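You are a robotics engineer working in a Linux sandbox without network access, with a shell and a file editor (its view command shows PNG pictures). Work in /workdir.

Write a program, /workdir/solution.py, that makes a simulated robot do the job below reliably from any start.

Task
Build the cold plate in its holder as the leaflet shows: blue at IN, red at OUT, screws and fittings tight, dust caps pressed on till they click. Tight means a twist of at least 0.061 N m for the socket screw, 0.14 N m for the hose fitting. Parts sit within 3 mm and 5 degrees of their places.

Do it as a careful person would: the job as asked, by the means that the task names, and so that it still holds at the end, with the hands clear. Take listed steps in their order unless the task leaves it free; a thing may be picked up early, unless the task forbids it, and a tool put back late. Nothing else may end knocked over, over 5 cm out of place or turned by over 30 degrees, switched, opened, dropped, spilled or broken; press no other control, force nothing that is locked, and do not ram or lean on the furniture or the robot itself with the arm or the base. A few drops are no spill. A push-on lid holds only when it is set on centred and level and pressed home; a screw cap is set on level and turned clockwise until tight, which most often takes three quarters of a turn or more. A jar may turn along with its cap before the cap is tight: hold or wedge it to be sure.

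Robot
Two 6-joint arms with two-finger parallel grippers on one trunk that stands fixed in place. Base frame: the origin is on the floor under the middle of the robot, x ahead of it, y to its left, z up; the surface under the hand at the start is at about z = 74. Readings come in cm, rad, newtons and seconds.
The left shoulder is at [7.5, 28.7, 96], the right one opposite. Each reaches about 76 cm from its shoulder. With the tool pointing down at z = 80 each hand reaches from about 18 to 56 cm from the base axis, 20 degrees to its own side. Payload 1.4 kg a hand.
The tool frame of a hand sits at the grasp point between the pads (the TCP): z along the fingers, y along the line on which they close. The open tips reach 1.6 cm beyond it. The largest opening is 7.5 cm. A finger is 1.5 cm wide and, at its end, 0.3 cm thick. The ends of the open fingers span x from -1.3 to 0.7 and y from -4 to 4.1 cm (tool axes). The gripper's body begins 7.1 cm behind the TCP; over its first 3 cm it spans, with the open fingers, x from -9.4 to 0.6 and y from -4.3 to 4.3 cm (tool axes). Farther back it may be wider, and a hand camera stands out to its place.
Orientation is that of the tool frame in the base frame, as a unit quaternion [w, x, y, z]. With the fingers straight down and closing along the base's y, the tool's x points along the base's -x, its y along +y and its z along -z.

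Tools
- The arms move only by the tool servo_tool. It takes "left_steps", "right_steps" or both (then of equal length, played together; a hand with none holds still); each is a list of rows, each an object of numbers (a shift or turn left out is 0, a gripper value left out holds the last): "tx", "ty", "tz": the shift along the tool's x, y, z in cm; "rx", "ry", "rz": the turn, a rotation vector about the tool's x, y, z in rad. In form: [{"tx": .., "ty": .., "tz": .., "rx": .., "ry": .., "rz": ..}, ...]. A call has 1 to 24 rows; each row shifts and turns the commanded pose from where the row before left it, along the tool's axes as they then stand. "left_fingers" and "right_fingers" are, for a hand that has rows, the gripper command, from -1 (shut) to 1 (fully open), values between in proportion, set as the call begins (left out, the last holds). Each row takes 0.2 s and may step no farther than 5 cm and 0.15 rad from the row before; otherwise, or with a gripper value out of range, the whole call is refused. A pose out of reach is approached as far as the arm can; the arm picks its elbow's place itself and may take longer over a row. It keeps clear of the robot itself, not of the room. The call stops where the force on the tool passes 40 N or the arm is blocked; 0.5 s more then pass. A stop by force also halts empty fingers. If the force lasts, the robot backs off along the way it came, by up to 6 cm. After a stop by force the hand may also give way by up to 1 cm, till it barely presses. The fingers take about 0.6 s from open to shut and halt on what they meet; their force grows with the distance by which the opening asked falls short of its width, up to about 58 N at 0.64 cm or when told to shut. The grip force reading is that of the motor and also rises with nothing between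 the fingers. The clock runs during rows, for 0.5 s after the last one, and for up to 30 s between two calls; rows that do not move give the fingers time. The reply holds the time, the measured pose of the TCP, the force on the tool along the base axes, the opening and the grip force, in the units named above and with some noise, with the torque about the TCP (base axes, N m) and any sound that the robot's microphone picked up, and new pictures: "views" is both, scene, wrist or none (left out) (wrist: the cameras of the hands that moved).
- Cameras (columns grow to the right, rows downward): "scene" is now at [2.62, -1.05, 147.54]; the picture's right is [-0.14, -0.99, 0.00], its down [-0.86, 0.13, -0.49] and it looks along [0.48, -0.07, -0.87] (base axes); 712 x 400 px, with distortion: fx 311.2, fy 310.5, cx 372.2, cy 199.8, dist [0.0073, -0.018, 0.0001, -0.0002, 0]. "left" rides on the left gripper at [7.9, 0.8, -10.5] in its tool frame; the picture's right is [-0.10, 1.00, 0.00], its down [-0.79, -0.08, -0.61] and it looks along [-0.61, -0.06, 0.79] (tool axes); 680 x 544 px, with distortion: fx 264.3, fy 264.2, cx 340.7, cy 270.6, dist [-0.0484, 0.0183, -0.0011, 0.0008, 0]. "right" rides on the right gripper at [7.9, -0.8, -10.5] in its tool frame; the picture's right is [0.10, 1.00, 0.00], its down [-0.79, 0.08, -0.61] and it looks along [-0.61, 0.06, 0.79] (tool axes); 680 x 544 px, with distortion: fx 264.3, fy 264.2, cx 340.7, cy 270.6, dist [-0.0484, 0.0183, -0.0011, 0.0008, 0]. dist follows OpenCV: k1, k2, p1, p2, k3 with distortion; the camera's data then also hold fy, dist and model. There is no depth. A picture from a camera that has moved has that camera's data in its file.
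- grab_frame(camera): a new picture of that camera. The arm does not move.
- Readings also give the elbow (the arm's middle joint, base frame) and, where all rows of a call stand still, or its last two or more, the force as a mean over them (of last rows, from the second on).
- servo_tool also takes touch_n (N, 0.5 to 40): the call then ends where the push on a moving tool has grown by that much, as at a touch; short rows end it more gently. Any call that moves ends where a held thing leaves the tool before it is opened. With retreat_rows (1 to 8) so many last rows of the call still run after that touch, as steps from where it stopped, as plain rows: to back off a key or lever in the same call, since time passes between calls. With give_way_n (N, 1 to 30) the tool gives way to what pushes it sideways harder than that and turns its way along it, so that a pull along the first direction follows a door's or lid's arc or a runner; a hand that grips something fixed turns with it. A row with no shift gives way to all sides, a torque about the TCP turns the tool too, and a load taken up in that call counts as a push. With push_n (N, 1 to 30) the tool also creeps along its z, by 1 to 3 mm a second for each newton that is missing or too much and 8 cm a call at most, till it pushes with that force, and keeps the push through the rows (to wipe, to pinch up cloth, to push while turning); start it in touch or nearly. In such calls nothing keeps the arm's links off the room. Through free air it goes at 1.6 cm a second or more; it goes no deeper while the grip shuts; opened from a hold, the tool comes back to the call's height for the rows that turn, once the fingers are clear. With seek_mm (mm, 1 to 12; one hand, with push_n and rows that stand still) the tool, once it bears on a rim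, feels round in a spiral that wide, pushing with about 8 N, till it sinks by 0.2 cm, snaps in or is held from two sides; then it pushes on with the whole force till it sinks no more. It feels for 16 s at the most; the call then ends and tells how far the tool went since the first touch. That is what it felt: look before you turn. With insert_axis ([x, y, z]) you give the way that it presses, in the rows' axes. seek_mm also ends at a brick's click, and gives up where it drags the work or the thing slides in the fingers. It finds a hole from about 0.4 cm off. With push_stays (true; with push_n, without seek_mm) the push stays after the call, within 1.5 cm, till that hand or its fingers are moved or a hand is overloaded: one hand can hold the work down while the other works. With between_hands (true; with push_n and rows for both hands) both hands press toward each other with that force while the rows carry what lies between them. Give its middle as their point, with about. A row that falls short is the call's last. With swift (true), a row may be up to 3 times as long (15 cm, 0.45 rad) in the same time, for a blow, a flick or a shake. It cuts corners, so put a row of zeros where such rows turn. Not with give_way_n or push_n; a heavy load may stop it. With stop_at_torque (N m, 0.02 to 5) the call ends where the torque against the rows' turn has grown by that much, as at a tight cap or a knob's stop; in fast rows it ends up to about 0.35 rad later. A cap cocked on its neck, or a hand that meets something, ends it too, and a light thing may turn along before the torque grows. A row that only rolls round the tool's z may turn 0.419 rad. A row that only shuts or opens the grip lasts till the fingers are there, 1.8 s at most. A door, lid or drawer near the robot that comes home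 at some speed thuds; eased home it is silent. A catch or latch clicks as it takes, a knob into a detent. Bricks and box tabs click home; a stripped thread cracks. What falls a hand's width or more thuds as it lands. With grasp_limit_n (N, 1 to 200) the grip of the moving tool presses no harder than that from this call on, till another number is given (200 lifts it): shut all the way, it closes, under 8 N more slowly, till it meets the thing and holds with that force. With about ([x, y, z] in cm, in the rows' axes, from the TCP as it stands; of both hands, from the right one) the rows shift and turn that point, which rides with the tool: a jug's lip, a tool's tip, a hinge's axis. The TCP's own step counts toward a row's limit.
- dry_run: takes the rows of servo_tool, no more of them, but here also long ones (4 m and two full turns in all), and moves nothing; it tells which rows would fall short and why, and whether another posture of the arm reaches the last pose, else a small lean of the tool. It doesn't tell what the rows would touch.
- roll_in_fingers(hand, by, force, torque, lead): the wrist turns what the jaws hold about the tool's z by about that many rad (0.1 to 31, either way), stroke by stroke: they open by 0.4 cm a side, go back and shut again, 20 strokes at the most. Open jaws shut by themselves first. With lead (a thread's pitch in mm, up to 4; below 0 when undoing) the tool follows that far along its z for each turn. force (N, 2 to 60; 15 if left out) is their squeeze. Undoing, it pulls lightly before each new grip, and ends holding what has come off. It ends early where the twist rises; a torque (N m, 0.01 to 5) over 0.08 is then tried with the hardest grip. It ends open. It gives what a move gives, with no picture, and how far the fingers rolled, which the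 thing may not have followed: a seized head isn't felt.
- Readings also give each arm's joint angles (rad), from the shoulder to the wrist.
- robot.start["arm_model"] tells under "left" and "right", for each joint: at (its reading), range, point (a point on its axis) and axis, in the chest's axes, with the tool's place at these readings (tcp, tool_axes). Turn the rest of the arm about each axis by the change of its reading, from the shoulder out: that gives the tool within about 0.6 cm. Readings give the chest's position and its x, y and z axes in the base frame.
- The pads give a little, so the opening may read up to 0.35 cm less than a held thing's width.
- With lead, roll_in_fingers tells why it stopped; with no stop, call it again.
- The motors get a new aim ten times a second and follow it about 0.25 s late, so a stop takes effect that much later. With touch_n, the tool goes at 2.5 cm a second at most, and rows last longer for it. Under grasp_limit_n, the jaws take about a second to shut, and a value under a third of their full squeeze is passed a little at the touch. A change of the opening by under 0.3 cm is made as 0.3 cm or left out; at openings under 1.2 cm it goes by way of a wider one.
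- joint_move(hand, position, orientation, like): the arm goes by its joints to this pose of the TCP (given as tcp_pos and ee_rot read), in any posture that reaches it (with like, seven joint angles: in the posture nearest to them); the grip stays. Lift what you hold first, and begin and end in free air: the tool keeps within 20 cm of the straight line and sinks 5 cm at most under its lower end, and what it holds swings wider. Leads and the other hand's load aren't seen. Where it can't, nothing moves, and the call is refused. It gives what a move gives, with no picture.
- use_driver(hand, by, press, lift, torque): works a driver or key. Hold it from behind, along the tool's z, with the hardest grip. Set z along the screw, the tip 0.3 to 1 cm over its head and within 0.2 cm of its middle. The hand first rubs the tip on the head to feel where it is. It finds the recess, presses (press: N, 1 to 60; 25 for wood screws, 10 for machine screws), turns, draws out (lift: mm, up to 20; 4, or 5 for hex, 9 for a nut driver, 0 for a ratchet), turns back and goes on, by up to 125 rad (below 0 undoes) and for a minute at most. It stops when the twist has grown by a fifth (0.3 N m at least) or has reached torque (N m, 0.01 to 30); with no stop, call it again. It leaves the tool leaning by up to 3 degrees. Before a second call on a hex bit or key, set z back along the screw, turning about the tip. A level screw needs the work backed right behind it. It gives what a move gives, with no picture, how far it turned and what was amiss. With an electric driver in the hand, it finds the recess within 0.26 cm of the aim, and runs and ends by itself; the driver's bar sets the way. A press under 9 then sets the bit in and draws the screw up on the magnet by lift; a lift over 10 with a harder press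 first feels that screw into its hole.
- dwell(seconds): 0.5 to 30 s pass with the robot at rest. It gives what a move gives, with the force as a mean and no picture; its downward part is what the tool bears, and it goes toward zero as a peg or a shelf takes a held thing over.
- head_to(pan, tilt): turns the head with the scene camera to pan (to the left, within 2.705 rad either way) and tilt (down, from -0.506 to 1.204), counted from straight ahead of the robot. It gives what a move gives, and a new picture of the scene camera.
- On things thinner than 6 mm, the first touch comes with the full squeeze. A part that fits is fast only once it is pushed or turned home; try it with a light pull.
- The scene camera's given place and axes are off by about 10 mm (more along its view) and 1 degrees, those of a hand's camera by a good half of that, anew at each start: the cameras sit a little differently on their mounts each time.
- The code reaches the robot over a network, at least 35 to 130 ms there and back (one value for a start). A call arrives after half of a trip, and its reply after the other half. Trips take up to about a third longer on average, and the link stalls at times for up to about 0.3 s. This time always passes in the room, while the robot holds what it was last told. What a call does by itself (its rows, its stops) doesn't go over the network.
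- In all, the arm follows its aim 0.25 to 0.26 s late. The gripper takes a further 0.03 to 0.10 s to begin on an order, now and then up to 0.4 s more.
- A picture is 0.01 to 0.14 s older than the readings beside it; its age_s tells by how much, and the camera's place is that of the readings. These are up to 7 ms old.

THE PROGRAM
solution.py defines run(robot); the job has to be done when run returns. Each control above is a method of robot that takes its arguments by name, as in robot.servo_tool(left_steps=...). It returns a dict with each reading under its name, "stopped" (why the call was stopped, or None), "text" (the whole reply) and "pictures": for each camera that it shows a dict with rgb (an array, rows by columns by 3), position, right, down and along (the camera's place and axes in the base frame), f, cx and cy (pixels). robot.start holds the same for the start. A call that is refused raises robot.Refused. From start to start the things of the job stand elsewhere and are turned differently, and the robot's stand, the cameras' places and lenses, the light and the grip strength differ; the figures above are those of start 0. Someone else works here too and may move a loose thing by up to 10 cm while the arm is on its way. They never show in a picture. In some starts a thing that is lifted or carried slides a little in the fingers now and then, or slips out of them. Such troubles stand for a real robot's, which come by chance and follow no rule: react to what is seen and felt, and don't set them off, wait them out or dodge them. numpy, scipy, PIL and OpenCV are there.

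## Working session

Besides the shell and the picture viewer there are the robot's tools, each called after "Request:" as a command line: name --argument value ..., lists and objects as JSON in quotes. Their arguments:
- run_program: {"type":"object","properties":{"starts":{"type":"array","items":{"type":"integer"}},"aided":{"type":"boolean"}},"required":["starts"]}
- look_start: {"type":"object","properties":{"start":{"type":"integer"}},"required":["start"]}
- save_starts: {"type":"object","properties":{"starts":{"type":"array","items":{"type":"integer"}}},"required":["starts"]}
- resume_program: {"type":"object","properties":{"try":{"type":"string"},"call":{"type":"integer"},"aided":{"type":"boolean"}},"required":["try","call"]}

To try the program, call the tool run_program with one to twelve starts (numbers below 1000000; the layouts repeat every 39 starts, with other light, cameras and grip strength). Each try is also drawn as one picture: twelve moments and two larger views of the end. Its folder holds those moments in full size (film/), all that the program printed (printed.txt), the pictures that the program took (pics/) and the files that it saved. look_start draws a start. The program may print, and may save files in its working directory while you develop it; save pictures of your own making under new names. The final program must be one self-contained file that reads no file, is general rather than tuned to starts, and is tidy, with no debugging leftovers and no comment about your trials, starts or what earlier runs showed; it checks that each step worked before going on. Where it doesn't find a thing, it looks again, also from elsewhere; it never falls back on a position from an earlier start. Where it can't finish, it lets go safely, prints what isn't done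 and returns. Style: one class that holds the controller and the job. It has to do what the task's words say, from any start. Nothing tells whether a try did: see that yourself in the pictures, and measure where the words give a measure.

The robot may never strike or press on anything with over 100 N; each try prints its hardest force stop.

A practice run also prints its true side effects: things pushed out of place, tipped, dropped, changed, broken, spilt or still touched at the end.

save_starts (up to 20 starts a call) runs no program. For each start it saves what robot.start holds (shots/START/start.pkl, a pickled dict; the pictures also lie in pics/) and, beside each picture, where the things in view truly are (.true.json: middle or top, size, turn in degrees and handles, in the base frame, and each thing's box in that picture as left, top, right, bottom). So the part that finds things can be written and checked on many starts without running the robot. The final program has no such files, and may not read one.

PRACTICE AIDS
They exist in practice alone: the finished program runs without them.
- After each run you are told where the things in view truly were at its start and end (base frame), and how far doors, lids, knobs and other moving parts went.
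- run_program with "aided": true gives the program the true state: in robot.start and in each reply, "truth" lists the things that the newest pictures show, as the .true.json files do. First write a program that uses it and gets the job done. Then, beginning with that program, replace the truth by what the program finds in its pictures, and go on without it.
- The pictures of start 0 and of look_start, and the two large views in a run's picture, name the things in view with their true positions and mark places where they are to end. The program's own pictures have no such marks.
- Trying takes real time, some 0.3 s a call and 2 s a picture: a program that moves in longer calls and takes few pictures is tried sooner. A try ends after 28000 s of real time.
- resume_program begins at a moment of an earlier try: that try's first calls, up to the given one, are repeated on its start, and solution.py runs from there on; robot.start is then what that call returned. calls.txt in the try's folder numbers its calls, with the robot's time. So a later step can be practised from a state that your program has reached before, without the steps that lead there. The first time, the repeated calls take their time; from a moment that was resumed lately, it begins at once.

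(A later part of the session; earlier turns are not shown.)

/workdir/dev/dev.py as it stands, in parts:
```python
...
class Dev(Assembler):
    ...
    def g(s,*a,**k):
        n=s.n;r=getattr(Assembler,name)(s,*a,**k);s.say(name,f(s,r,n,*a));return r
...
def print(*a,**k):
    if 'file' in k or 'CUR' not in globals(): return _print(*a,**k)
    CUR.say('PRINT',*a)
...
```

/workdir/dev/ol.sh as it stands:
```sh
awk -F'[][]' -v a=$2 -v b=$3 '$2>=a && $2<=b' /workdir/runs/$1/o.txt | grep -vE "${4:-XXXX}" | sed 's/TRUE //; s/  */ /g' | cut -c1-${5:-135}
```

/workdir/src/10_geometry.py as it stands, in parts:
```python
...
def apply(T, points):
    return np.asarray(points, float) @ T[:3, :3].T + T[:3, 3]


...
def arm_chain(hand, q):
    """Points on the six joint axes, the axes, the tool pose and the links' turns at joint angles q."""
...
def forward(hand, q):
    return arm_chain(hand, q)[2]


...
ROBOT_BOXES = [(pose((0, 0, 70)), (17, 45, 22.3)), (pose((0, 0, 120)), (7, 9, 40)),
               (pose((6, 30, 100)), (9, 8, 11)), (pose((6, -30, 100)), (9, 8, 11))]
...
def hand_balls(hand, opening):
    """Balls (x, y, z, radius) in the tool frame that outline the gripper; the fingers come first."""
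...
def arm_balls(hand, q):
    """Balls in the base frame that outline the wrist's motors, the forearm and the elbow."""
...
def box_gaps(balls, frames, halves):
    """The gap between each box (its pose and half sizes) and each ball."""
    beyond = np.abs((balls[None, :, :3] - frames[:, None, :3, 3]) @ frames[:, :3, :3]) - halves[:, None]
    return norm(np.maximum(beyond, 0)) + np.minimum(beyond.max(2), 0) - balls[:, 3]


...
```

```bash
cd /workdir && bash dev/ol.sh 048_start97 480 730 'settle|lower' 170 | tail -45; grep -E '^\[(707|708|709|710)\]' runs/048_start97/t.txt | cut -c1-900; ls runs/048_start97/v | sort -n | tail -3; cat /tmp/pl_a.txt
```

```text
[574] plan screw (47.03,-2.15,74.25|y-169.3 t84.9@-169) left way7 lean33 m7.00 f0.0 
[580] find True 0.48 (47.12,-2.04,74.24|y-169.1 t84.9@-169)
[583] find True 0.66 (47.11,-2.07,74.22|y-169.2 t84.9@-169)
[592] take True w0.67
[597] witness True (34.14,4.63,85.76|y166.6 t157.1@-13)
[599] grasp 0.76 2 -0.1 0.1 -0.9 -0.1 -3.2 -0.1 (36.36,13.82,78.90|y-90.4 t3.0@-90) d[ 0.15 -1.14 1.54] y14.0 t5 z[79.0, 81.8]
[608] grasp 0.67 2 -0.3 0.0 -0.5 -0.1 -1.6 -0.1 (36.20,13.96,77.55|y-90.4 t1.6@-83) d[-0.29 -0.85 2. ] y14.0 t6 z[77.7, 80.5]
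[612] grasp 0.68 2 -0.1 0.0 -0.4 -0.0 -1.1 -0.0 (36.09,13.84,77.64|y-90.4 t1.0@-86) d[-0.22 -0.8 2.06] y14.0 t7 z[77.8, 80.6]
[618] grasp 0.71 2 -0.2 0.1 0.2 -0.1 -0.5 -0.1 (35.88,13.84,78.34|y-90.6 t1.1@-11) d[-0.31 -0.96 2.07] y14.0 t8 z[78.5, 81.3]
[622] grasp 0.68 2 -0.1 0.0 -0.5 -0.0 -0.9 -0.0 (36.12,13.82,77.64|y-90.5 t1.0@-86) d[-0.54 -0.57 2.06] y14.0 t7 z[77.8, 80.6]
[628] grasp 0.75 2 0.5 -0.1 0.3 0.1 1.4 0.0 (36.24,13.84,78.45|y-90.6 t1.8@90) d[-0.72 -0.49 0.96] y14.0 t8 z[78.5, 81.4]
[633] grasp 0.69 2 -0.5 0.1 -0.4 -0.1 -1.4 -0.1 (36.18,13.89,77.77|y-90.3 t1.1@-80) d[-0.09 -0.27 1.81] y14.0 t7 z[77.9, 80.7]
[643] grasp 0.67 2 0.1 -0.0 -0.3 0.0 -0.2 0.0 (36.09,13.81,77.53|y-90.5 t0.2@-74) d[-0.22 -0.72 1.15] y14.0 t7 z[77.6, 80.5]
[649] grasp 0.71 2 0.2 -0.1 0.4 0.0 0.7 0.0 (35.91,13.67,78.34|y-90.5 t1.3@54) d[-0.58 -0.53 1.13] y14.0 t8 z[78.4, 81.3]
[653] grasp 0.69 2 -0.4 0.1 -0.4 -0.1 -1.3 -0.1 (36.14,13.85,77.66|y-90.6 t1.4@-78) d[-0.71 -0.81 1.9 ] y15.0 t7 z[77.8, 80.6]
[657] PRINT Mishap: the screw does not go into its seat
[675] inspect screw True 0.62 s0.4 (47.28,-2.07,74.33|y-169.7 t84.8@-170) d[-1.44 2.48 -1.56] y-70.0 t85 z[73.7, 74.9]
[675] plan screw (47.28,-2.07,74.33|y-169.7 t84.8@-170) right way7 lean42 m6.90 f0.0 
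[677] find True 0.51 (47.27,-1.95,74.39|y-168.9 t84.8@-169)
[681] find True 0.43 (47.29,-2.06,74.29|y-168.8 t84.8@-169)
[686] take True w0.7
[691] witness True (42.51,6.53,85.56|y-139.2 t157.5@40)
[693] grasp 0.73 2 0.5 -0.1 -0.2 0.1 0.4 0.0 (36.52,13.83,79.09|y-15.5 t0.4@-179) d[ 0.56 -0.96 0.59] y89.0 t3 z[79.1, 81.9]
[700] grasp 0.64 2 -0.5 0.1 0.3 -0.2 -0.4 -0.1 (36.16,13.83,77.59|y-15.5 t0.6@-10) d[-0.04 -0.97 1.62] y89.0 t3 z[77.7, 80.4]
[705] grasp 0.55 2 -0.3 -0.0 -0.5 0.0 -1.5 0.0 (36.14,13.81,76.42|y-15.4 t1.4@3) d[-0.02 -0.72 1.3 ] y89.0 t3 z[76.5, 79.3]
[705] misfit 0.03 0.92 -0.1 0.1 9.2 -0.1 1.4 0.0 d[-0.02 -0.72 1.3 ] y89.0 t3 z[76.5, 79.3]
[708] PRINT Mishap: the right arm has no free way to [ 22. -45. 102.]
[710] PRINT Mishap: the right arm has no free way to [ 22. -45. 102.]
[710] PRINT Mishap: the right arm has no free way to [ 22. -45. 102.]
[710] PRINT Mishap: the right arm has no free way to [ 22. -45. 102.]
[710] PRINT Mishap: the right arm has no free way to [ 22. -45. 102.]
[710] PRINT Mishap: the right arm has no free way to [ 22. -45. 102.]
[710] PRINT Mishap: the right arm has no free way to [ 22. -45. 102.]
[710] PRINT Mishap: the right arm has no free way to [ 22. -45. 102.]
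[710] PRINT Mishap: the right arm has no free way to [ 22. -45. 102.]
[710] PRINT Mishap: the right arm has no free way to [ 22. -45. 102.]
[710] PRINT Mishap: the right arm has no free way to [ 22. -45. 102.]
[710] PRINT Mishap: the right arm has no free way to [ 22. -45. 102.]
[710] PRINT Mishap: the right arm has no free way to [ 22. -45. 102.]
[710] PRINT Mishap: the right arm has no free way to [ 22. -45. 102.]
[710] PRINT Mishap: the right arm has no free way to [ 22. -45. 102.]
[710] PRINT Mishap: the right arm has no free way to [ 22. -45. 102.]
[710] PRINT Mishap: the right arm has no free way to [ 22. -45. 102.]
[710] PRINT Stopped because the screw could not be mounted. Not done: screws, fittings, dust caps.
[714] END ['screws', 'fittings', 'dust caps']
[707] servo_tool {'right_steps': 2, 'right_fingers': -0.6586666666666667, 'grasp_limit_n': 200} clock: 1491.9 | left_tcp_pos: [42.7, 4.45, 85.95] | left_ee_rot: [0.211, -0.335, 0.916, 0.055] | left_wrist_force: [0.2, 0.9, 0.9] | left_mean force: [-0.2, 0.56, 0.69] | left_ft_torque: [-0.01, 0.02, -0.01] | left_grip_width: 7.49 | left_gripper_force: 0.1 | left_joint angles: [0.672, 0.654, 0.0, 1.428, 0.925, 1.991, 1.346] | left_elbow: [20.08, 18.71, 116.98] | right_tcp_pos: [35.06, 13.5, 79.94] | right_ee_rot: [0.036, 0.927, -0.127, 0.352] | right_wrist_force: [0.6, -2.0, 0.2] | right_mean force: [-0.3, -1.21, -0.15] | right_ft_torque: [0.0, 0.05, -0.05] | right_grip_width: 1.29 | right_gripper_force: 0.0 | right_joint angles: [1.258, 1.133, 0.0, 1.1, 0.843, 2.292, -1.637] | right_elbow: [14.0, -5.31, 107.2] | right joints allow a turn about the tool's z of: [3.84, -0.349] | chest position
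[708] servo_tool {'right_steps': 5} clock: 1493.5 | left_tcp_pos: [42.7, 4.45, 85.94] | left_ee_rot: [0.211, -0.336, 0.916, 0.056] | left_wrist_force: [0.3, 0.2, 0.8] | left_ft_torque: [0.02, 0.03, -0.05] | left_grip_width: 7.49 | left_gripper_force: 0.0 | left_joint angles: [0.672, 0.654, 0.0, 1.428, 0.925, 1.991, 1.346] | left_elbow: [20.09, 18.72, 116.9] | right_tcp_pos: [35.29, 13.32, 83.11] | right_ee_rot: [0.037, 0.926, -0.129, 0.352] | right_wrist_force: [0.0, 0.3, -1.0] | right_ft_torque: [0.06, -0.03, 0.01] | right_grip_width: 1.29 | right_gripper_force: 0.0 | right_joint angles: [1.253, 1.07, 0.0, 1.089, 0.915, 2.292, -1.639] | right_elbow: [13.9, -6.1, 108.7] | right joints allow a turn about the tool's z of: [1.396, -0.349] | chest position: [-0.01, 0.02, 96.0] | chest axes: [[1.0, 0.0, 0.0], [0.0, 1.0, 0.0], [0.0, 0.0, 1.0]] | head pan, tilt: [0.051, 0.949]
[709] servo_tool {'right_steps': 2, 'right_fingers': -0.496, 'grasp_limit_n': 200} clock: 1495.9 | left_tcp_pos: [42.7, 4.44, 85.92] | left_ee_rot: [0.211, -0.335, 0.917, 0.056] | left_wrist_force: [-0.6, 1.1, 0.7] | left_mean force: [-0.08, 0.49, 0.73] | left_ft_torque: [0.02, 0.04, 0.02] | left_grip_width: 7.49 | left_gripper_force: 0.1 | left_joint angles: [0.672, 0.654, 0.0, 1.429, 0.925, 1.991, 1.346] | left_elbow: [20.09, 18.72, 116.9] | right_tcp_pos: [35.3, 13.37, 83.44] | right_ee_rot: [0.038, 0.926, -0.129, 0.352] | right_wrist_force: [-0.4, -1.5, -0.6] | right_mean force: [-0.42, -1.62, -0.53] | right_ft_torque: [0.02, 0.03, 0.0] | right_grip_width: 1.88 | right_gripper_force: 0.1 | right_joint angles: [1.253, 1.07, 0.0, 1.075, 0.932, 2.292, -1.637] | right_elbow: [13.9, -6.1, 108.7] | right joints allow a turn about the tool's z of: [1.396, -0.349] | chest position: [-0.01, 0
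[710] servo_tool {'right_steps': 3} clock: 1497.1 | left_tcp_pos: [42.69, 4.44, 85.91] | left_ee_rot: [0.211, -0.335, 0.917, 0.056] | left_wrist_force: [0.5, 0.2, 1.5] | left_ft_torque: [-0.01, 0.05, -0.01] | left_grip_width: 7.49 | left_gripper_force: 0.1 | left_joint angles: [0.672, 0.654, 0.0, 1.429, 0.925, 1.991, 1.346] | left_elbow: [20.09, 18.72, 116.9] | right_tcp_pos: [35.4, 13.2, 86.25] | right_ee_rot: [0.042, 0.927, -0.128, 0.351] | right_wrist_force: [-0.3, 2.7, -1.1] | right_ft_torque: [0.01, -0.01, 0.02] | right_grip_width: 1.88 | right_gripper_force: 0.1 | right_joint angles: [1.25, 1.03, 0.0, 1.038, 1.018, 2.292, -1.637] | right_elbow: [13.8, -6.6, 109.62] | right joints allow a turn about the tool's z of: [1.047, -0.349] | chest position: [-0.01, 0.02, 96.0] | chest axes: [[1.0, 0.0, 0.0], [0.0, 1.0, 0.0], [0.0, 0.0, 1.0]] | head pan, tilt: [0.051, 0.949]
700.pkl
704.pkl
705.pkl
```

View /workdir/runs/048_start97/film.png

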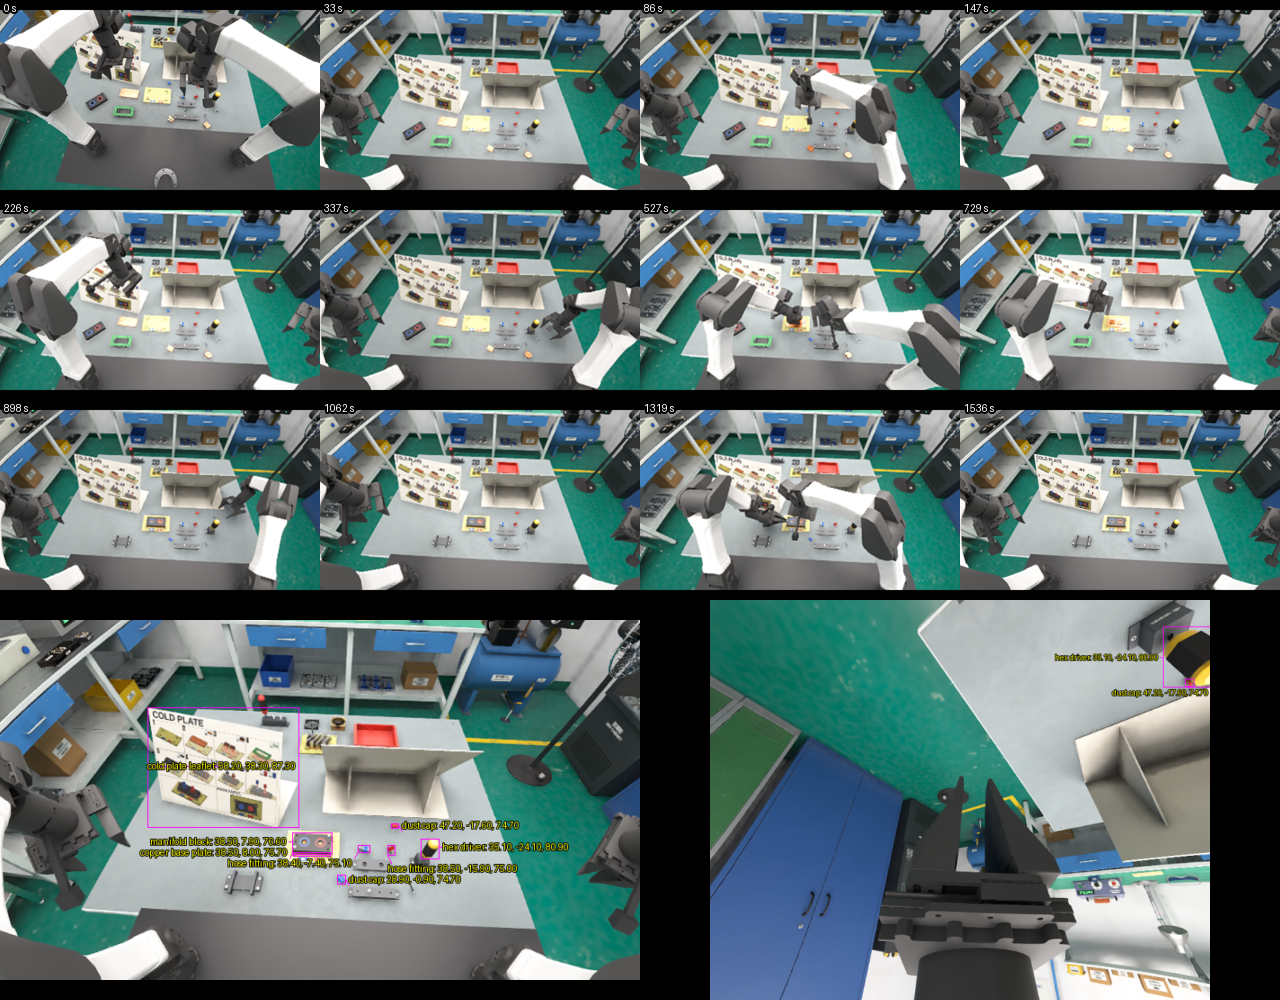

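```bash
cd /workdir && grep -H "slipped" runs/04[0-8]*/o.txt | sed 's/runs\///; s/o.txt://; s/PRINT Mishap: the//; s/has slipped.*//' | tr '\n' ';'; echo; python dev/sm.py 048 330; cat /tmp/pl_a.txt
```

```text
040_start115/[829]  screw ;040_start88/[547]  manifold ;040_start89/[649]  fin ;040_start89/[1246]  red fitting ;043_start115/[217]  fin ;043_start115/[409]  manifold ;043_start88/[150]  base ;044_start106/[327]  fin ;044_start86/[885]  fin ;044_start89/[180]  base ;045_start115/[171]  base ;048_start104/[135]  base ;048_start104/[454]  gasket ;048_start145/[1159]  red fitting ;048_start154/[1003]  blue fitting ;
82/4 1561c 6990s:??? sv111['fin'] B f sv211 f G M> M S S> S S [580 screw does not go into its seat] S X606-t608 S S>-t717 S>-t736 S> S T19 [904 fingers have missed screw] T19 [918 fingers have missed screw] T19 T23 T23 T23 X1147 F> F T23 F> F T21 STOP1363 [1363 left arm has no free way to [54.2 6.1 82.8] T21 C> C snap C> C snap DONE
83/5 498c 1252s:???? sv126['screw'] B [142 left arm has no free way to [57.4 5.1 79.9] B> B> B> B> B> B> B> B> B> [359 left arm has no free way to [59.8 45.8 77.] B [463 base does not line up with its seat] B> [497 because base could not be mounted. Not don] FAIL
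84/6 1789c 6510s: sv109 B f [175 fingers do not get round fin] f [211 fingers do not get round fin] f [243 fingers do not get round fin] f [279 fingers do not get round fin] f>? sv322 f f G [540 gasket does not go into its seat] G M> M S S>-t702 S>-t712 S>-t724 S>-t734 S>-t744 S>-t752 S>-t761 S> S S S> S T23 T23 T23 T23 F T23 F>-t1316 F>-t1331 F
93/15 1603c 7503s:??? sv120['screw'] f> B f f G M S>-t358 S> S S> S S> S? sv586 SNONE F> S>-t619 S> S T23 T23 T23 T21 F T22 F T23 C [1243 blue cap does not go into its seat] C snap C [1392 red cap does not line up with its seat] C [1500 red cap does not line up with its seat] C [1603 red cap does not line up with its seat] CRASH1603 TimeoutError
95/17 1430c 7125s: sv115 B f f G M S S S S T23 T23 T23 T21 X810 X815 [817 screw does not come tight] T21 F T23 F> F T23 C [1186 blue cap does not go into its seat] C [1284 blue cap does not go into its seat] C snap C> C STOP1406 snap DONE
97/19 714c 2525s:?? sv129 C> B f f> f G M S> S> S S> S [556 screw does not line up with its seat] S [657 screw does not go into its seat] S [708 right arm has no free way to [ 22. -45. 10] [710 right arm has no free way to [ 22. -45. 10] [710 right arm has no free way to [ 22. -45. 10] [710 right arm has no free way to [ 22. -45. 10] [710 right 
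104/26 714c 2345s:? sv120 B X135 [135 base has slipped out of fingers] B f [213 fingers do not get round fin] f [243 fingers do not get round fin] f> [272 fingers do not get round fin] fNONE f fNONE G> f> f G X454 [454 gasket has slipped out of fingers]? sv468 G [486 fingers do not get round gasket] G-t498 G-t506 GNONE C> GNONE S> GNONE S> GNONE 
114/36 1688c 6467s:?? sv120 f> B [238 base does not line up with its seat] B [341 base does not line up with its seat] B [451 base does not line up with its seat] B f f G M> M S S S>-t835 STOP836 [836 right arm has no free way to [50.4 -9.1 81] STOP839 [839 right arm has no free way to [51.4 -9.3 80] STOP842 [842 right arm has no free way to [51.4
119/2 1135c 4630s: sv114 C> [114 left arm has no free way to [59.4 10.7 79.] C> [120 left arm has no free way to [59.4 10.4 79.] C> [126 left arm has no free way to [59.4 10.4 79.] C> [132 left arm has no free way to [59.4 10.4 79.] C> B f f G M S S S-t497 S S> S T23 T23 T23 T23 F T23 F T23 C [1005 right arm has no free way to [50. -4.1 79.] C [1
127/10 1385c 6386s:??? sv114['base'] sv136 f> F> B f f G M S> S [488 screw does not line up with its seat] S S-t543 S-t551 S-t566 S S>-t611 S> S S T17 T23 T20 T19 F T19 F> F T19 C> C snap C STOP1365 snap DONE
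145/28 1305c 6318s: sv110 B f f STOP233 G M S>-t336 S> S> S S> S S> S S>-t591 S> S T17 T23 T19 X872 T21 F> F-t1006 F T22 F> F X1159 [1159 red fitting has slipped out of fingers] F>-t1180 F>-t1197 F T18 [1259 fingers have missed red fitting] T18 [1280 fingers have missed red fitting] T18 [1294 fingers have missed red fitting] T18 [1302 fingers have
154/37 1437c 5432s:?? sv123 B f f G M> M S>-t356? sv368 S> S> S S S S T16 T23 T19 T20 X831 X849 X857 [859 screw does not come tight] T20 F>-t892 F> F [1001 blue fitting does not line up with its sea] X1003 thud [1003 blue fitting has slipped out of fingers] F-t1012? sv1020['blue fitting'] sv1037['blue fitting'] sv1055['blue fitting'] sv1071['blue 
2 [44.  8.] BffGMSSSS>FFC>C> 28s
6 [38. -7.] Bff>GM>S>S>S>S!!(-16,-18)FF>C>C 64s
26 [38.  3.] BffGMS>S>S>S>F>FCC 41s
37 [54.  3.] BffGM>SSSS>F>F>C>C> 26s
19 [38.  8.] BffGMS>SSS>FF>CC> 36s
```

```bash
cd /workdir && grep -n "red fitting" runs/048_start154/o.txt | cut -c1-190 | tail -12; grep -n "gasket" runs/048_start104/o.txt | cut -c1-190 | head -8
```

```text
11:[87] inspect red fitting True 0.80 s0.0 (61.63,-19.20,75.30|y170.2 t90.5@-10) TRUE d[-1.44  1.6  -1.85] y-8.0 t90 z[74.0, 76.2]
5:[59] inspect gasket True 0.95 s0.0 (25.80,20.16,75.73|y89.6 t0.2@-163) TRUE d[ 2.78 -0.63 -0.29] y-90.0 t0 z[75.7, 75.9]
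105:[343] plan gasket (25.80,20.16,75.73|y89.6 t0.2@-163) left way5 lean5 m7.32 f0.0 VIA (38.38,15.96,74.00|y-179.9 t0.0@0)
115:[368] inspect gasket True 0.88 s0.0 (38.34,16.07,74.17|y-0.1 t1.4@-10) TRUE d[ 1.91 -1.09 -1.65] y1.0 t0 z[74.0, 74.2]
146:[440] plan gasket (38.34,16.07,74.17|y-0.1 t1.4@-10) left way0 lean5 m7.32 f0.0 
154:[454] PRINT Mishap: the gasket has slipped out of the fingers
155:[460] inspect gasket False 0.35 s0.0 (37.97,2.28,81.45|y-88.8 t0.4@-9) TRUE d[ 53.12  34.84 -66.49] y-90.0 t17 z[74.0, 75.8]
156:[468] inspect gasket True 0.54 s0.0 (43.22,5.69,74.11|y89.0 t1.5@28) TRUE d[0.9  0.08 6.87] y-90.0 t17 z[74.0, 75.8]
158:[468] plan gasket (43.22,5.69,74.11|y89.0 t1.5@28) left way5 lean7 m7.32 f0.0 
```

```bash
cd /workdir && bash dev/ol.sh 048_start84 150 325 'lower' 150 | head -34; echo; bash dev/ol.sh 048_start104 190 245 'lower' 150; echo; bash dev/ol.sh 048_start114 826 850 'lower' 170; cat dev/jl.py
```

```text
[152] RESET right 1 [ 20 82 31 -101 18 20] [ 9 44 14 -45 7 9] -0.1 -0.1 -0.0 -0.0 0.0 0.0
[156] RESET right 1 [ 20 82 33 -96 17 27] [ 10 45 16 -45 6 14] 0.0 0.0 -0.0 0.0 -0.0 0.0
[160] RESET right 1 [ 21 81 33 -89 18 24] [ 9 45 15 -45 6 13] 0.1 0.1 0.4 0.1 -0.0 -0.0
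[161] settle False 13 calls 2.8 0.6 15.2 0.6 -0.1 0.1
[162] find True 0.87 (20.82,12.29,73.94|y121.6 t0.9@8)
[166] RESET right 1 [ 25 118 54 -143 23 32] [ 14 50 33 -50 11 19] 0.0 0.0 0.2 0.0 -0.0 0.0
[170] RESET right 1 [ 23 103 44 -133 20 29] [ 10 45 25 -45 8 16] 0.0 0.2 0.1 0.0 -0.0 0.0
[174] RESET right 1 [ 23 103 39 -141 20 28] [ 10 45 20 -45 8 15] 0.1 0.0 0.3 0.0 -0.0 0.0
[175] settle False 13 calls -0.9 -6.7 22.3 -1.2 0.8 0.2
[175] PRINT Mishap: the fingers do not get round the fin
[179] RESET right 1 [ -22 -77 187 -112 -1 -6] [ -5 0 21 -30 -3 -4] -0.2 0.1 -0.1 0.1 0.1 0.0
[184] inspect fin True 0.83 s0.0 (21.11,12.24,73.97|y121.9 t0.8@-1) d[ 0.57 -1.38 0.02] y123.0 t0 z[74.0, 75.3]
[184] plan fin (21.11,12.24,73.97|y121.9 t0.8@-1) right way0 lean42 m3.41 f0.0 
[187] find True 0.88 (20.93,12.16,74.03|y121.7 t0.7@5)
[192] RESET right 1 [ 13 66 29 -52 16 10] [ 0 38 12 -31 3 0] 0.1 0.2 0.2 0.1 -0.0 0.0
[196] RESET right 1 [ 17 55 24 -65 4 3] [ 7 28 7 -41 -2 -2] 0.2 0.3 0.4 0.1 -0.0 0.0
[197] settle True 9 calls 3.1 0.3 7.6 0.4 -0.3 -0.2
[198] find True 0.80 (20.91,12.18,74.01|y121.7 t0.6@10)
[202] RESET right 1 [ 21 100 31 -104 36 24] [ 11 50 15 -50 18 12] -0.1 0.2 0.2 0.0 0.0 -0.0
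[206] RESET right 1 [ 19 91 29 -97 38 24] [ 8 45 13 -45 22 12] -0.0 0.0 0.2 0.0 0.0 0.0
[210] RESET right 1 [ 19 91 27 -94 30 24] [ 8 45 12 -45 17 12] 0.2 0.4 0.1 0.1 -0.0 0.0
[211] settle False 13 calls 1.3 -0.1 18.1 0.5 0.1 0.3
[211] PRINT Mishap: the fingers do not get round the fin
[215] RESET right 1 [-11 -48 69 -29 26 0] [ 0 0 18 -27 11 -2] 0.4 0.1 0.0 0.0 -0.1 0.0
[219] inspect fin True 0.81 s0.0 (21.17,12.25,73.92|y121.9 t0.8@-2) d[ 0.03 -1.47 0.51] y123.0 t0 z[74.0, 75.3]
[219] plan fin (21.17,12.25,73.92|y121.9 t0.8@-2) right way3 lean39 m1.64 f0.0 
[223] find True 0.88 (20.74,12.28,73.91|y121.5 t0.6@4)
[228] RESET right 1 [ 23 47 28 -62 19 9] [ 11 21 10 -36 7 2] 0.1 0.3 0.2 0.1 -0.0 0.1
[229] settle True 5 calls 1.0 0.4 7.5 0.4 -0.2 -0.0
[230] find True 0.85 (20.74,12.33,74.00|y121.4 t0.5@11)
[234] RESET right 1 [ 20 92 34 -72 20 30] [ 8 50 14 -44 8 16] -0.0 -0.0 0.1 0.0 -0.0 0.0
[238] RESET right 1 [ 19 82 37 -78 18 30] [ 7 45 19 -45 6 17] 0.3 0.5 0.6 0.2 -0.1 0.1
[242] RESET right 1 [ 20 83 29 -79 25 29] [ 7 45 12 -45 11 16] 0.1 0.1 0.2 0.1 -0.0 0.0
[243] settle False 13 calls 1.6 1.0 17.2 0.8 0.0 0.3

[194] misfit 0.04 0.03 0.2 -0.2 0.2 0.0 -0.1 0.1 d[-0.19 0.22 5.07] y-90.0 t0 z[74.8, 76.5]
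[194] SEATED base True [0.93, 0.93, 0.28, 0.93] d[-0.2 0.21 5.25] y-90.0 t0 z[74.8, 76.5]
[194] CHECKPOINT base
[194] plan fin (19.54,23.81,74.01|y61.5 t0.2@-61) right way32 lean53 m3.59 f0.0 
[198] RESET right 1 [ 0 52 -35 3 -11 -27] [ -2 11 -11 2 0 -7] -0.8 0.4 0.7 0.1 -0.1 0.1
[199] find True 0.78 (19.65,23.99,74.09|y61.4 t0.1@-109)
[201] settle True 1 calls -1.8 -0.1 4.4 -0.3 0.0 -0.1
[202] find True 0.96 (19.64,23.95,74.04|y61.3 t0.1@-147)
[209] RESET right 1 [ 15 78 15 -76 17 15] [ 8 48 8 -50 6 6] -0.0 0.0 0.3 0.0 0.0 0.0
[213] settle False 11 calls 2.0 -0.2 9.7 0.4 -0.1 0.1
[213] PRINT Mishap: the fingers do not get round the fin
[218] RESET right 1 [ 0 -58 128 -84 15 5] [ 8 16 21 -50 6 3] 0.2 0.2 -0.1 0.1 -0.0 0.0
[222] inspect fin True 0.81 s0.0 (19.49,23.87,74.06|y61.8 t0.4@-161) d[ 1.35 -0.03 -0.83] y-118.0 t0 z[74.0, 75.3]
[222] plan fin (19.49,23.87,74.06|y61.8 t0.4@-161) right way32 lean53 m1.52 f0.0 
[226] RESET right 1 [ 0 63 19 -46 -12 -4] [ -3 15 3 -15 -1 -5] -0.5 -1.2 -0.8 -0.4 0.2 -0.0
[227] find True 0.86 (19.56,24.02,74.00|y61.6 t0.5@-176)
[230] settle True 2 calls -0.5 -1.1 5.4 0.2 0.3 0.1
[231] find True 0.93 (19.56,24.00,74.03|y61.6 t0.6@-174)
[235] RESET right 1 [ 19 61 10 -46 16 14] [ 9 36 -2 -31 6 7] 0.0 0.1 0.2 0.0 -0.0 0.0
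[242] RESET right 1 [ 19 85 8 -72 21 13] [ 10 50 0 -50 9 7] -0.0 -0.0 0.1 0.0 -0.0 0.0
[243] settle False 12 calls 2.1 -0.7 7.9 0.2 0.1 -0.1
[243] PRINT Mishap: the fingers do not get round the fin

[829] misfit 0.01 -0.05 0.0 0.0 -0.5 0.3 0.4 0.0 d[-0. 0.01 0.97] y167.0 t0 z[75.5, 78.2]
[829] SEATED screw True [0.77, 0.38, 0.41, 0.76] d[ 0.08 -0.03 0.5 ] y167.0 t0 z[75.5, 78.2]
[829] CHECKPOINT screw
[829] plan screw (47.22,-7.58,75.23|y111.5 t108.7@-68) right way0 lean5 m6.13 f0.0 VIA (39.35,-18.05,74.22|y-59.8 t85.4@-60)
[832] find True 0.45 (47.49,-7.62,75.22|y111.9 t108.7@-68)
[834] settle True 1 calls -0.7 -0.1 -1.0 -0.2 -0.0 0.0
[835] find False 0.39 (47.49,-7.62,75.22|y111.9 t108.7@-68)
[835] take False w2.5
[836] STOPPED stopped in row 7 (right hand): the force on the tool passed its limit at 40 N (the readings are from after the stop); the commanded pose is now the measured
[836] PRINT Mishap: the right arm has no free way to [50.4 -9.1 81.2]
[839] STOPPED stopped in row 5 (right hand): the force on the tool passed its limit at 40 N (the readings are from after the stop); the commanded pose is now the measured
[839] PRINT Mishap: the right arm has no free way to [51.4 -9.3 80.8]
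[842] STOPPED stopped in row 5 (right hand): the force on the tool passed its limit at 40 N (the readings are from after the stop); the commanded pose is now the measured
[842] PRINT Mishap: the right arm has no free way to [51.4 -9.3 80.8]
[848] inspect screw True 0.74 s0.7 (47.56,-7.50,75.14|y112.9 t109.2@-67) d[ 0.44 -1.25 -3.99] y168.0 t85 z[73.7, 74.9]
[848] plan screw (47.56,-7.50,75.14|y112.9 t109.2@-67) right way7 lean-4 m5.49 f0.0 VIA (42.87,-25.52,74.22|y105.1 t85.4@105)
import re,sys
run,a,b,h=sys.argv[1],int(sys.argv[2]),int(sys.argv[3]),sys.argv[4]
for l in open(f'runs/{run}/t.txt'):
    n=int(l[1:l.index(']')])
    if a<=n<=b:
        g=lambda k:re.search(k+r': (\[[^\]]*\])',l);m=re.search(h+r"_steps': (\d+)",l)
        if m and (len(sys.argv)<6 or int(m[1])>=int(sys.argv[5])):print(n,m[1],re.search(r'clock: ([\d.]+)',l)[1],g(h+'_tcp_pos')[1],g(h+'_joint angles')[1].replace(' 0.0,',''),g(h+'_wrist_force')[1],re.search(h+r'_grip_width: ([\d.]+)',l)[1])
```

```bash
cd /workdir && python dev/jl.py 048_start84 161 163 right; python dev/jl.py 048_start84 211 211 right;  python dev/jl.py 048_start84 243 243 right; python dev/jl.py 048_start84 279 279 right; python dev/jl.py 048_start104 213 213 right;python dev/jl.py 048_start104 243 243 right; python dev/jl.py 048_start104 272 272 right; echo; python dev/jl.py 048_start114 834 846 right; cat > /tmp/a.py <<'E'
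exec(open('/workdir/dev/ins.py').read())
def q_at(run,n,h):
    for l in open(f'/workdir/runs/{run}/t.txt'):
        if l.startswith(f'[{n}]'): return np.delete(eval(re.search(h+r'_joint angles: (\[.*?\])',l)[1]),2)
fr=np.array([b[0] for b in ROBOT_BOXES]);hv=np.array([b[1] for b in ROBOT_BOXES])
for run,n in [(84,161),(84,175),(84,211),(84,243),(84,279),(104,213),(104,243),(104,272)]:
    q=q_at(f'048_start{run}',n,'right');T=forward('right',q);l=hand_balls('right',4)
    b=np.vstack([np.c_[apply(T,l[:,:3]),l[:,3]],arm_balls('right',q)]);g=box_gaps(b,fr,hv)
    o=np.argsort(g.min(0))[:3];print(run,n,[(int(j)-len(l),int(g[:,j].argmin()),round(float(g[:,j].min()),1),b[j,:3].round(0)) for j in o],arm_chain('right',q)[0][3].round(1))
E
python /tmp/a.py
```

```text
161 4 335.9 [21.62, 13.02, 78.65] [1.096, 0.698, 1.742, 0.337, 1.012, -0.963] [-1.9, -2.0, 0.1] 4.2
163 4 336.7 [21.57, 13.05, 78.66] [1.098, 0.698, 1.742, 0.337, 1.012, -0.963] [-0.6, -0.4, 0.5] 4.2
211 4 398.1 [21.54, 12.79, 77.95] [1.077, 0.702, 1.789, 0.264, 0.96, -0.963] [0.4, 0.8, -0.4] 4.2
243 4 446.2 [21.48, 13.15, 77.99] [1.079, 0.845, 1.48, 0.717, 0.911, -1.415] [-1.9, -1.4, 0.5] 5.1
279 4 494.9 [21.24, 12.25, 78.09] [1.096, 0.705, 1.744, 0.363, 1.012, -0.96] [0.0, 0.4, 0.6] 4.2
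213 6 474.4 [20.39, 25.27, 77.86] [1.133, 1.203, 0.902, 0.707, 0.67, -1.234] [1.9, 0.5, 0.8] 5.28
243 4 530.7 [20.34, 25.26, 77.66] [1.133, 1.211, 0.895, 0.712, 0.668, -1.236] [0.7, 0.7, 0.6] 5.28
272 4 590.2 [20.2, 25.2, 77.95] [1.134, 1.211, 0.878, 0.744, 0.668, -1.246] [-1.2, -2.0, 0.1] 5.28

834 4 1363.0 [49.28, -8.76, 76.43] [0.391, 1.086, 1.031, 1.084, 1.644, 1.609] [0.4, -0.8, 1.7] 2.5
836 16 1365.2 [49.55, -8.74, 76.53] [0.391, 1.082, 1.033, 1.075, 1.648, 1.604] [-2.7, -1.4, -4.6] 4.25
837 2 1370.9 [49.44, -8.79, 76.53] [0.391, 1.084, 1.03, 1.08, 1.649, 1.604] [-3.5, -1.4, -2.0] 4.25
838 3 1372.1 [49.47, -8.73, 76.69] [0.398, 1.105, 0.981, 1.126, 1.667, 1.604] [-6.7, -2.0, -15.1] 4.27
839 15 1374.0 [49.55, -8.76, 76.65] [0.4, 1.121, 0.953, 1.145, 1.679, 1.597] [-2.1, -1.3, -4.7] 4.3
840 2 1379.7 [49.48, -8.75, 76.64] [0.401, 1.119, 0.955, 1.145, 1.677, 1.595] [3.5, 1.2, -0.9] 4.3
841 3 1380.9 [49.48, -8.75, 76.8] [0.401, 1.133, 0.92, 1.176, 1.681, 1.592] [-5.3, -1.5, -15.0] 4.32
842 15 1382.8 [51.03, -8.33, 78.03] [0.403, 1.129, 0.874, 1.169, 1.695, 1.583] [0.4, 0.5, -0.9] 4.34
843 2 1384.0 [49.99, -8.71, 77.45] [0.403, 1.131, 0.895, 1.187, 1.695, 1.583] [1.2, 0.2, -0.4] 4.94
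844 3 1385.1 [48.65, -9.2, 79.21] [0.405, 1.14, 0.817, 1.333, 1.695, 1.583] [0.5, -0.1, -2.0] 4.94
845 15 1389.0 [50.84, -8.95, 79.64] [0.431, 1.147, 0.778, 1.133, 1.695, 0.592] [-4.1, -1.6, 1.4] 7.49
84 161 [(-25, 0, -1.0, array([18., 13., 89.])), (-21, 0, -0.4, array([18., 12., 90.])), (-27, 0, 0.3, array([18., 13., 87.]))] [ 24.    5.  101.4]
84 175 [(-25, 0, -1.3, array([17., 13., 89.])), (-21, 0, -0.7, array([18., 12., 90.])), (-27, 0, -0.0, array([18., 13., 86.]))] [ 23.9   5.  101.4]
84 211 [(-25, 0, -0.8, array([18., 13., 88.])), (-21, 0, -0.1, array([19., 11., 90.])), (-27, 0, 0.5, array([18., 13., 86.]))] [ 24.3   4.  100.3]
84 243 [(-25, 0, -0.9, array([18., 12., 88.])), (-21, 0, 0.1, array([19., 11., 90.])), (-27, 0, 0.4, array([18., 12., 86.]))] [ 26.6   8.5 101.1]
84 279 [(-25, 0, -1.2, array([17., 13., 88.])), (-21, 0, -0.6, array([18., 12., 90.])), (-27, 0, 0.1, array([18., 13., 86.]))] [ 24.    5.  101.1]
104 213 [(-25, 0, -0.1, array([19., 22., 88.])), (-53, 0, 0.7, array([18., 24., 77.])), (-27, 0, 0.8, array([19., 23., 86.]))] [27.5 16.  98.2]
104 243 [(-25, 0, -0.1, array([19., 22., 88.])), (-53, 0, 0.7, array([18., 24., 77.])), (-27, 0, 0.8, array([19., 23., 86.]))] [27.6 16.  98. ]
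104 272 [(-25, 0, -0.2, array([18., 22., 88.])), (-53, 0, 0.6, array([18., 24., 77.])), (-27, 0, 0.7, array([19., 23., 86.]))] [27.6 16.2 98.4]
```

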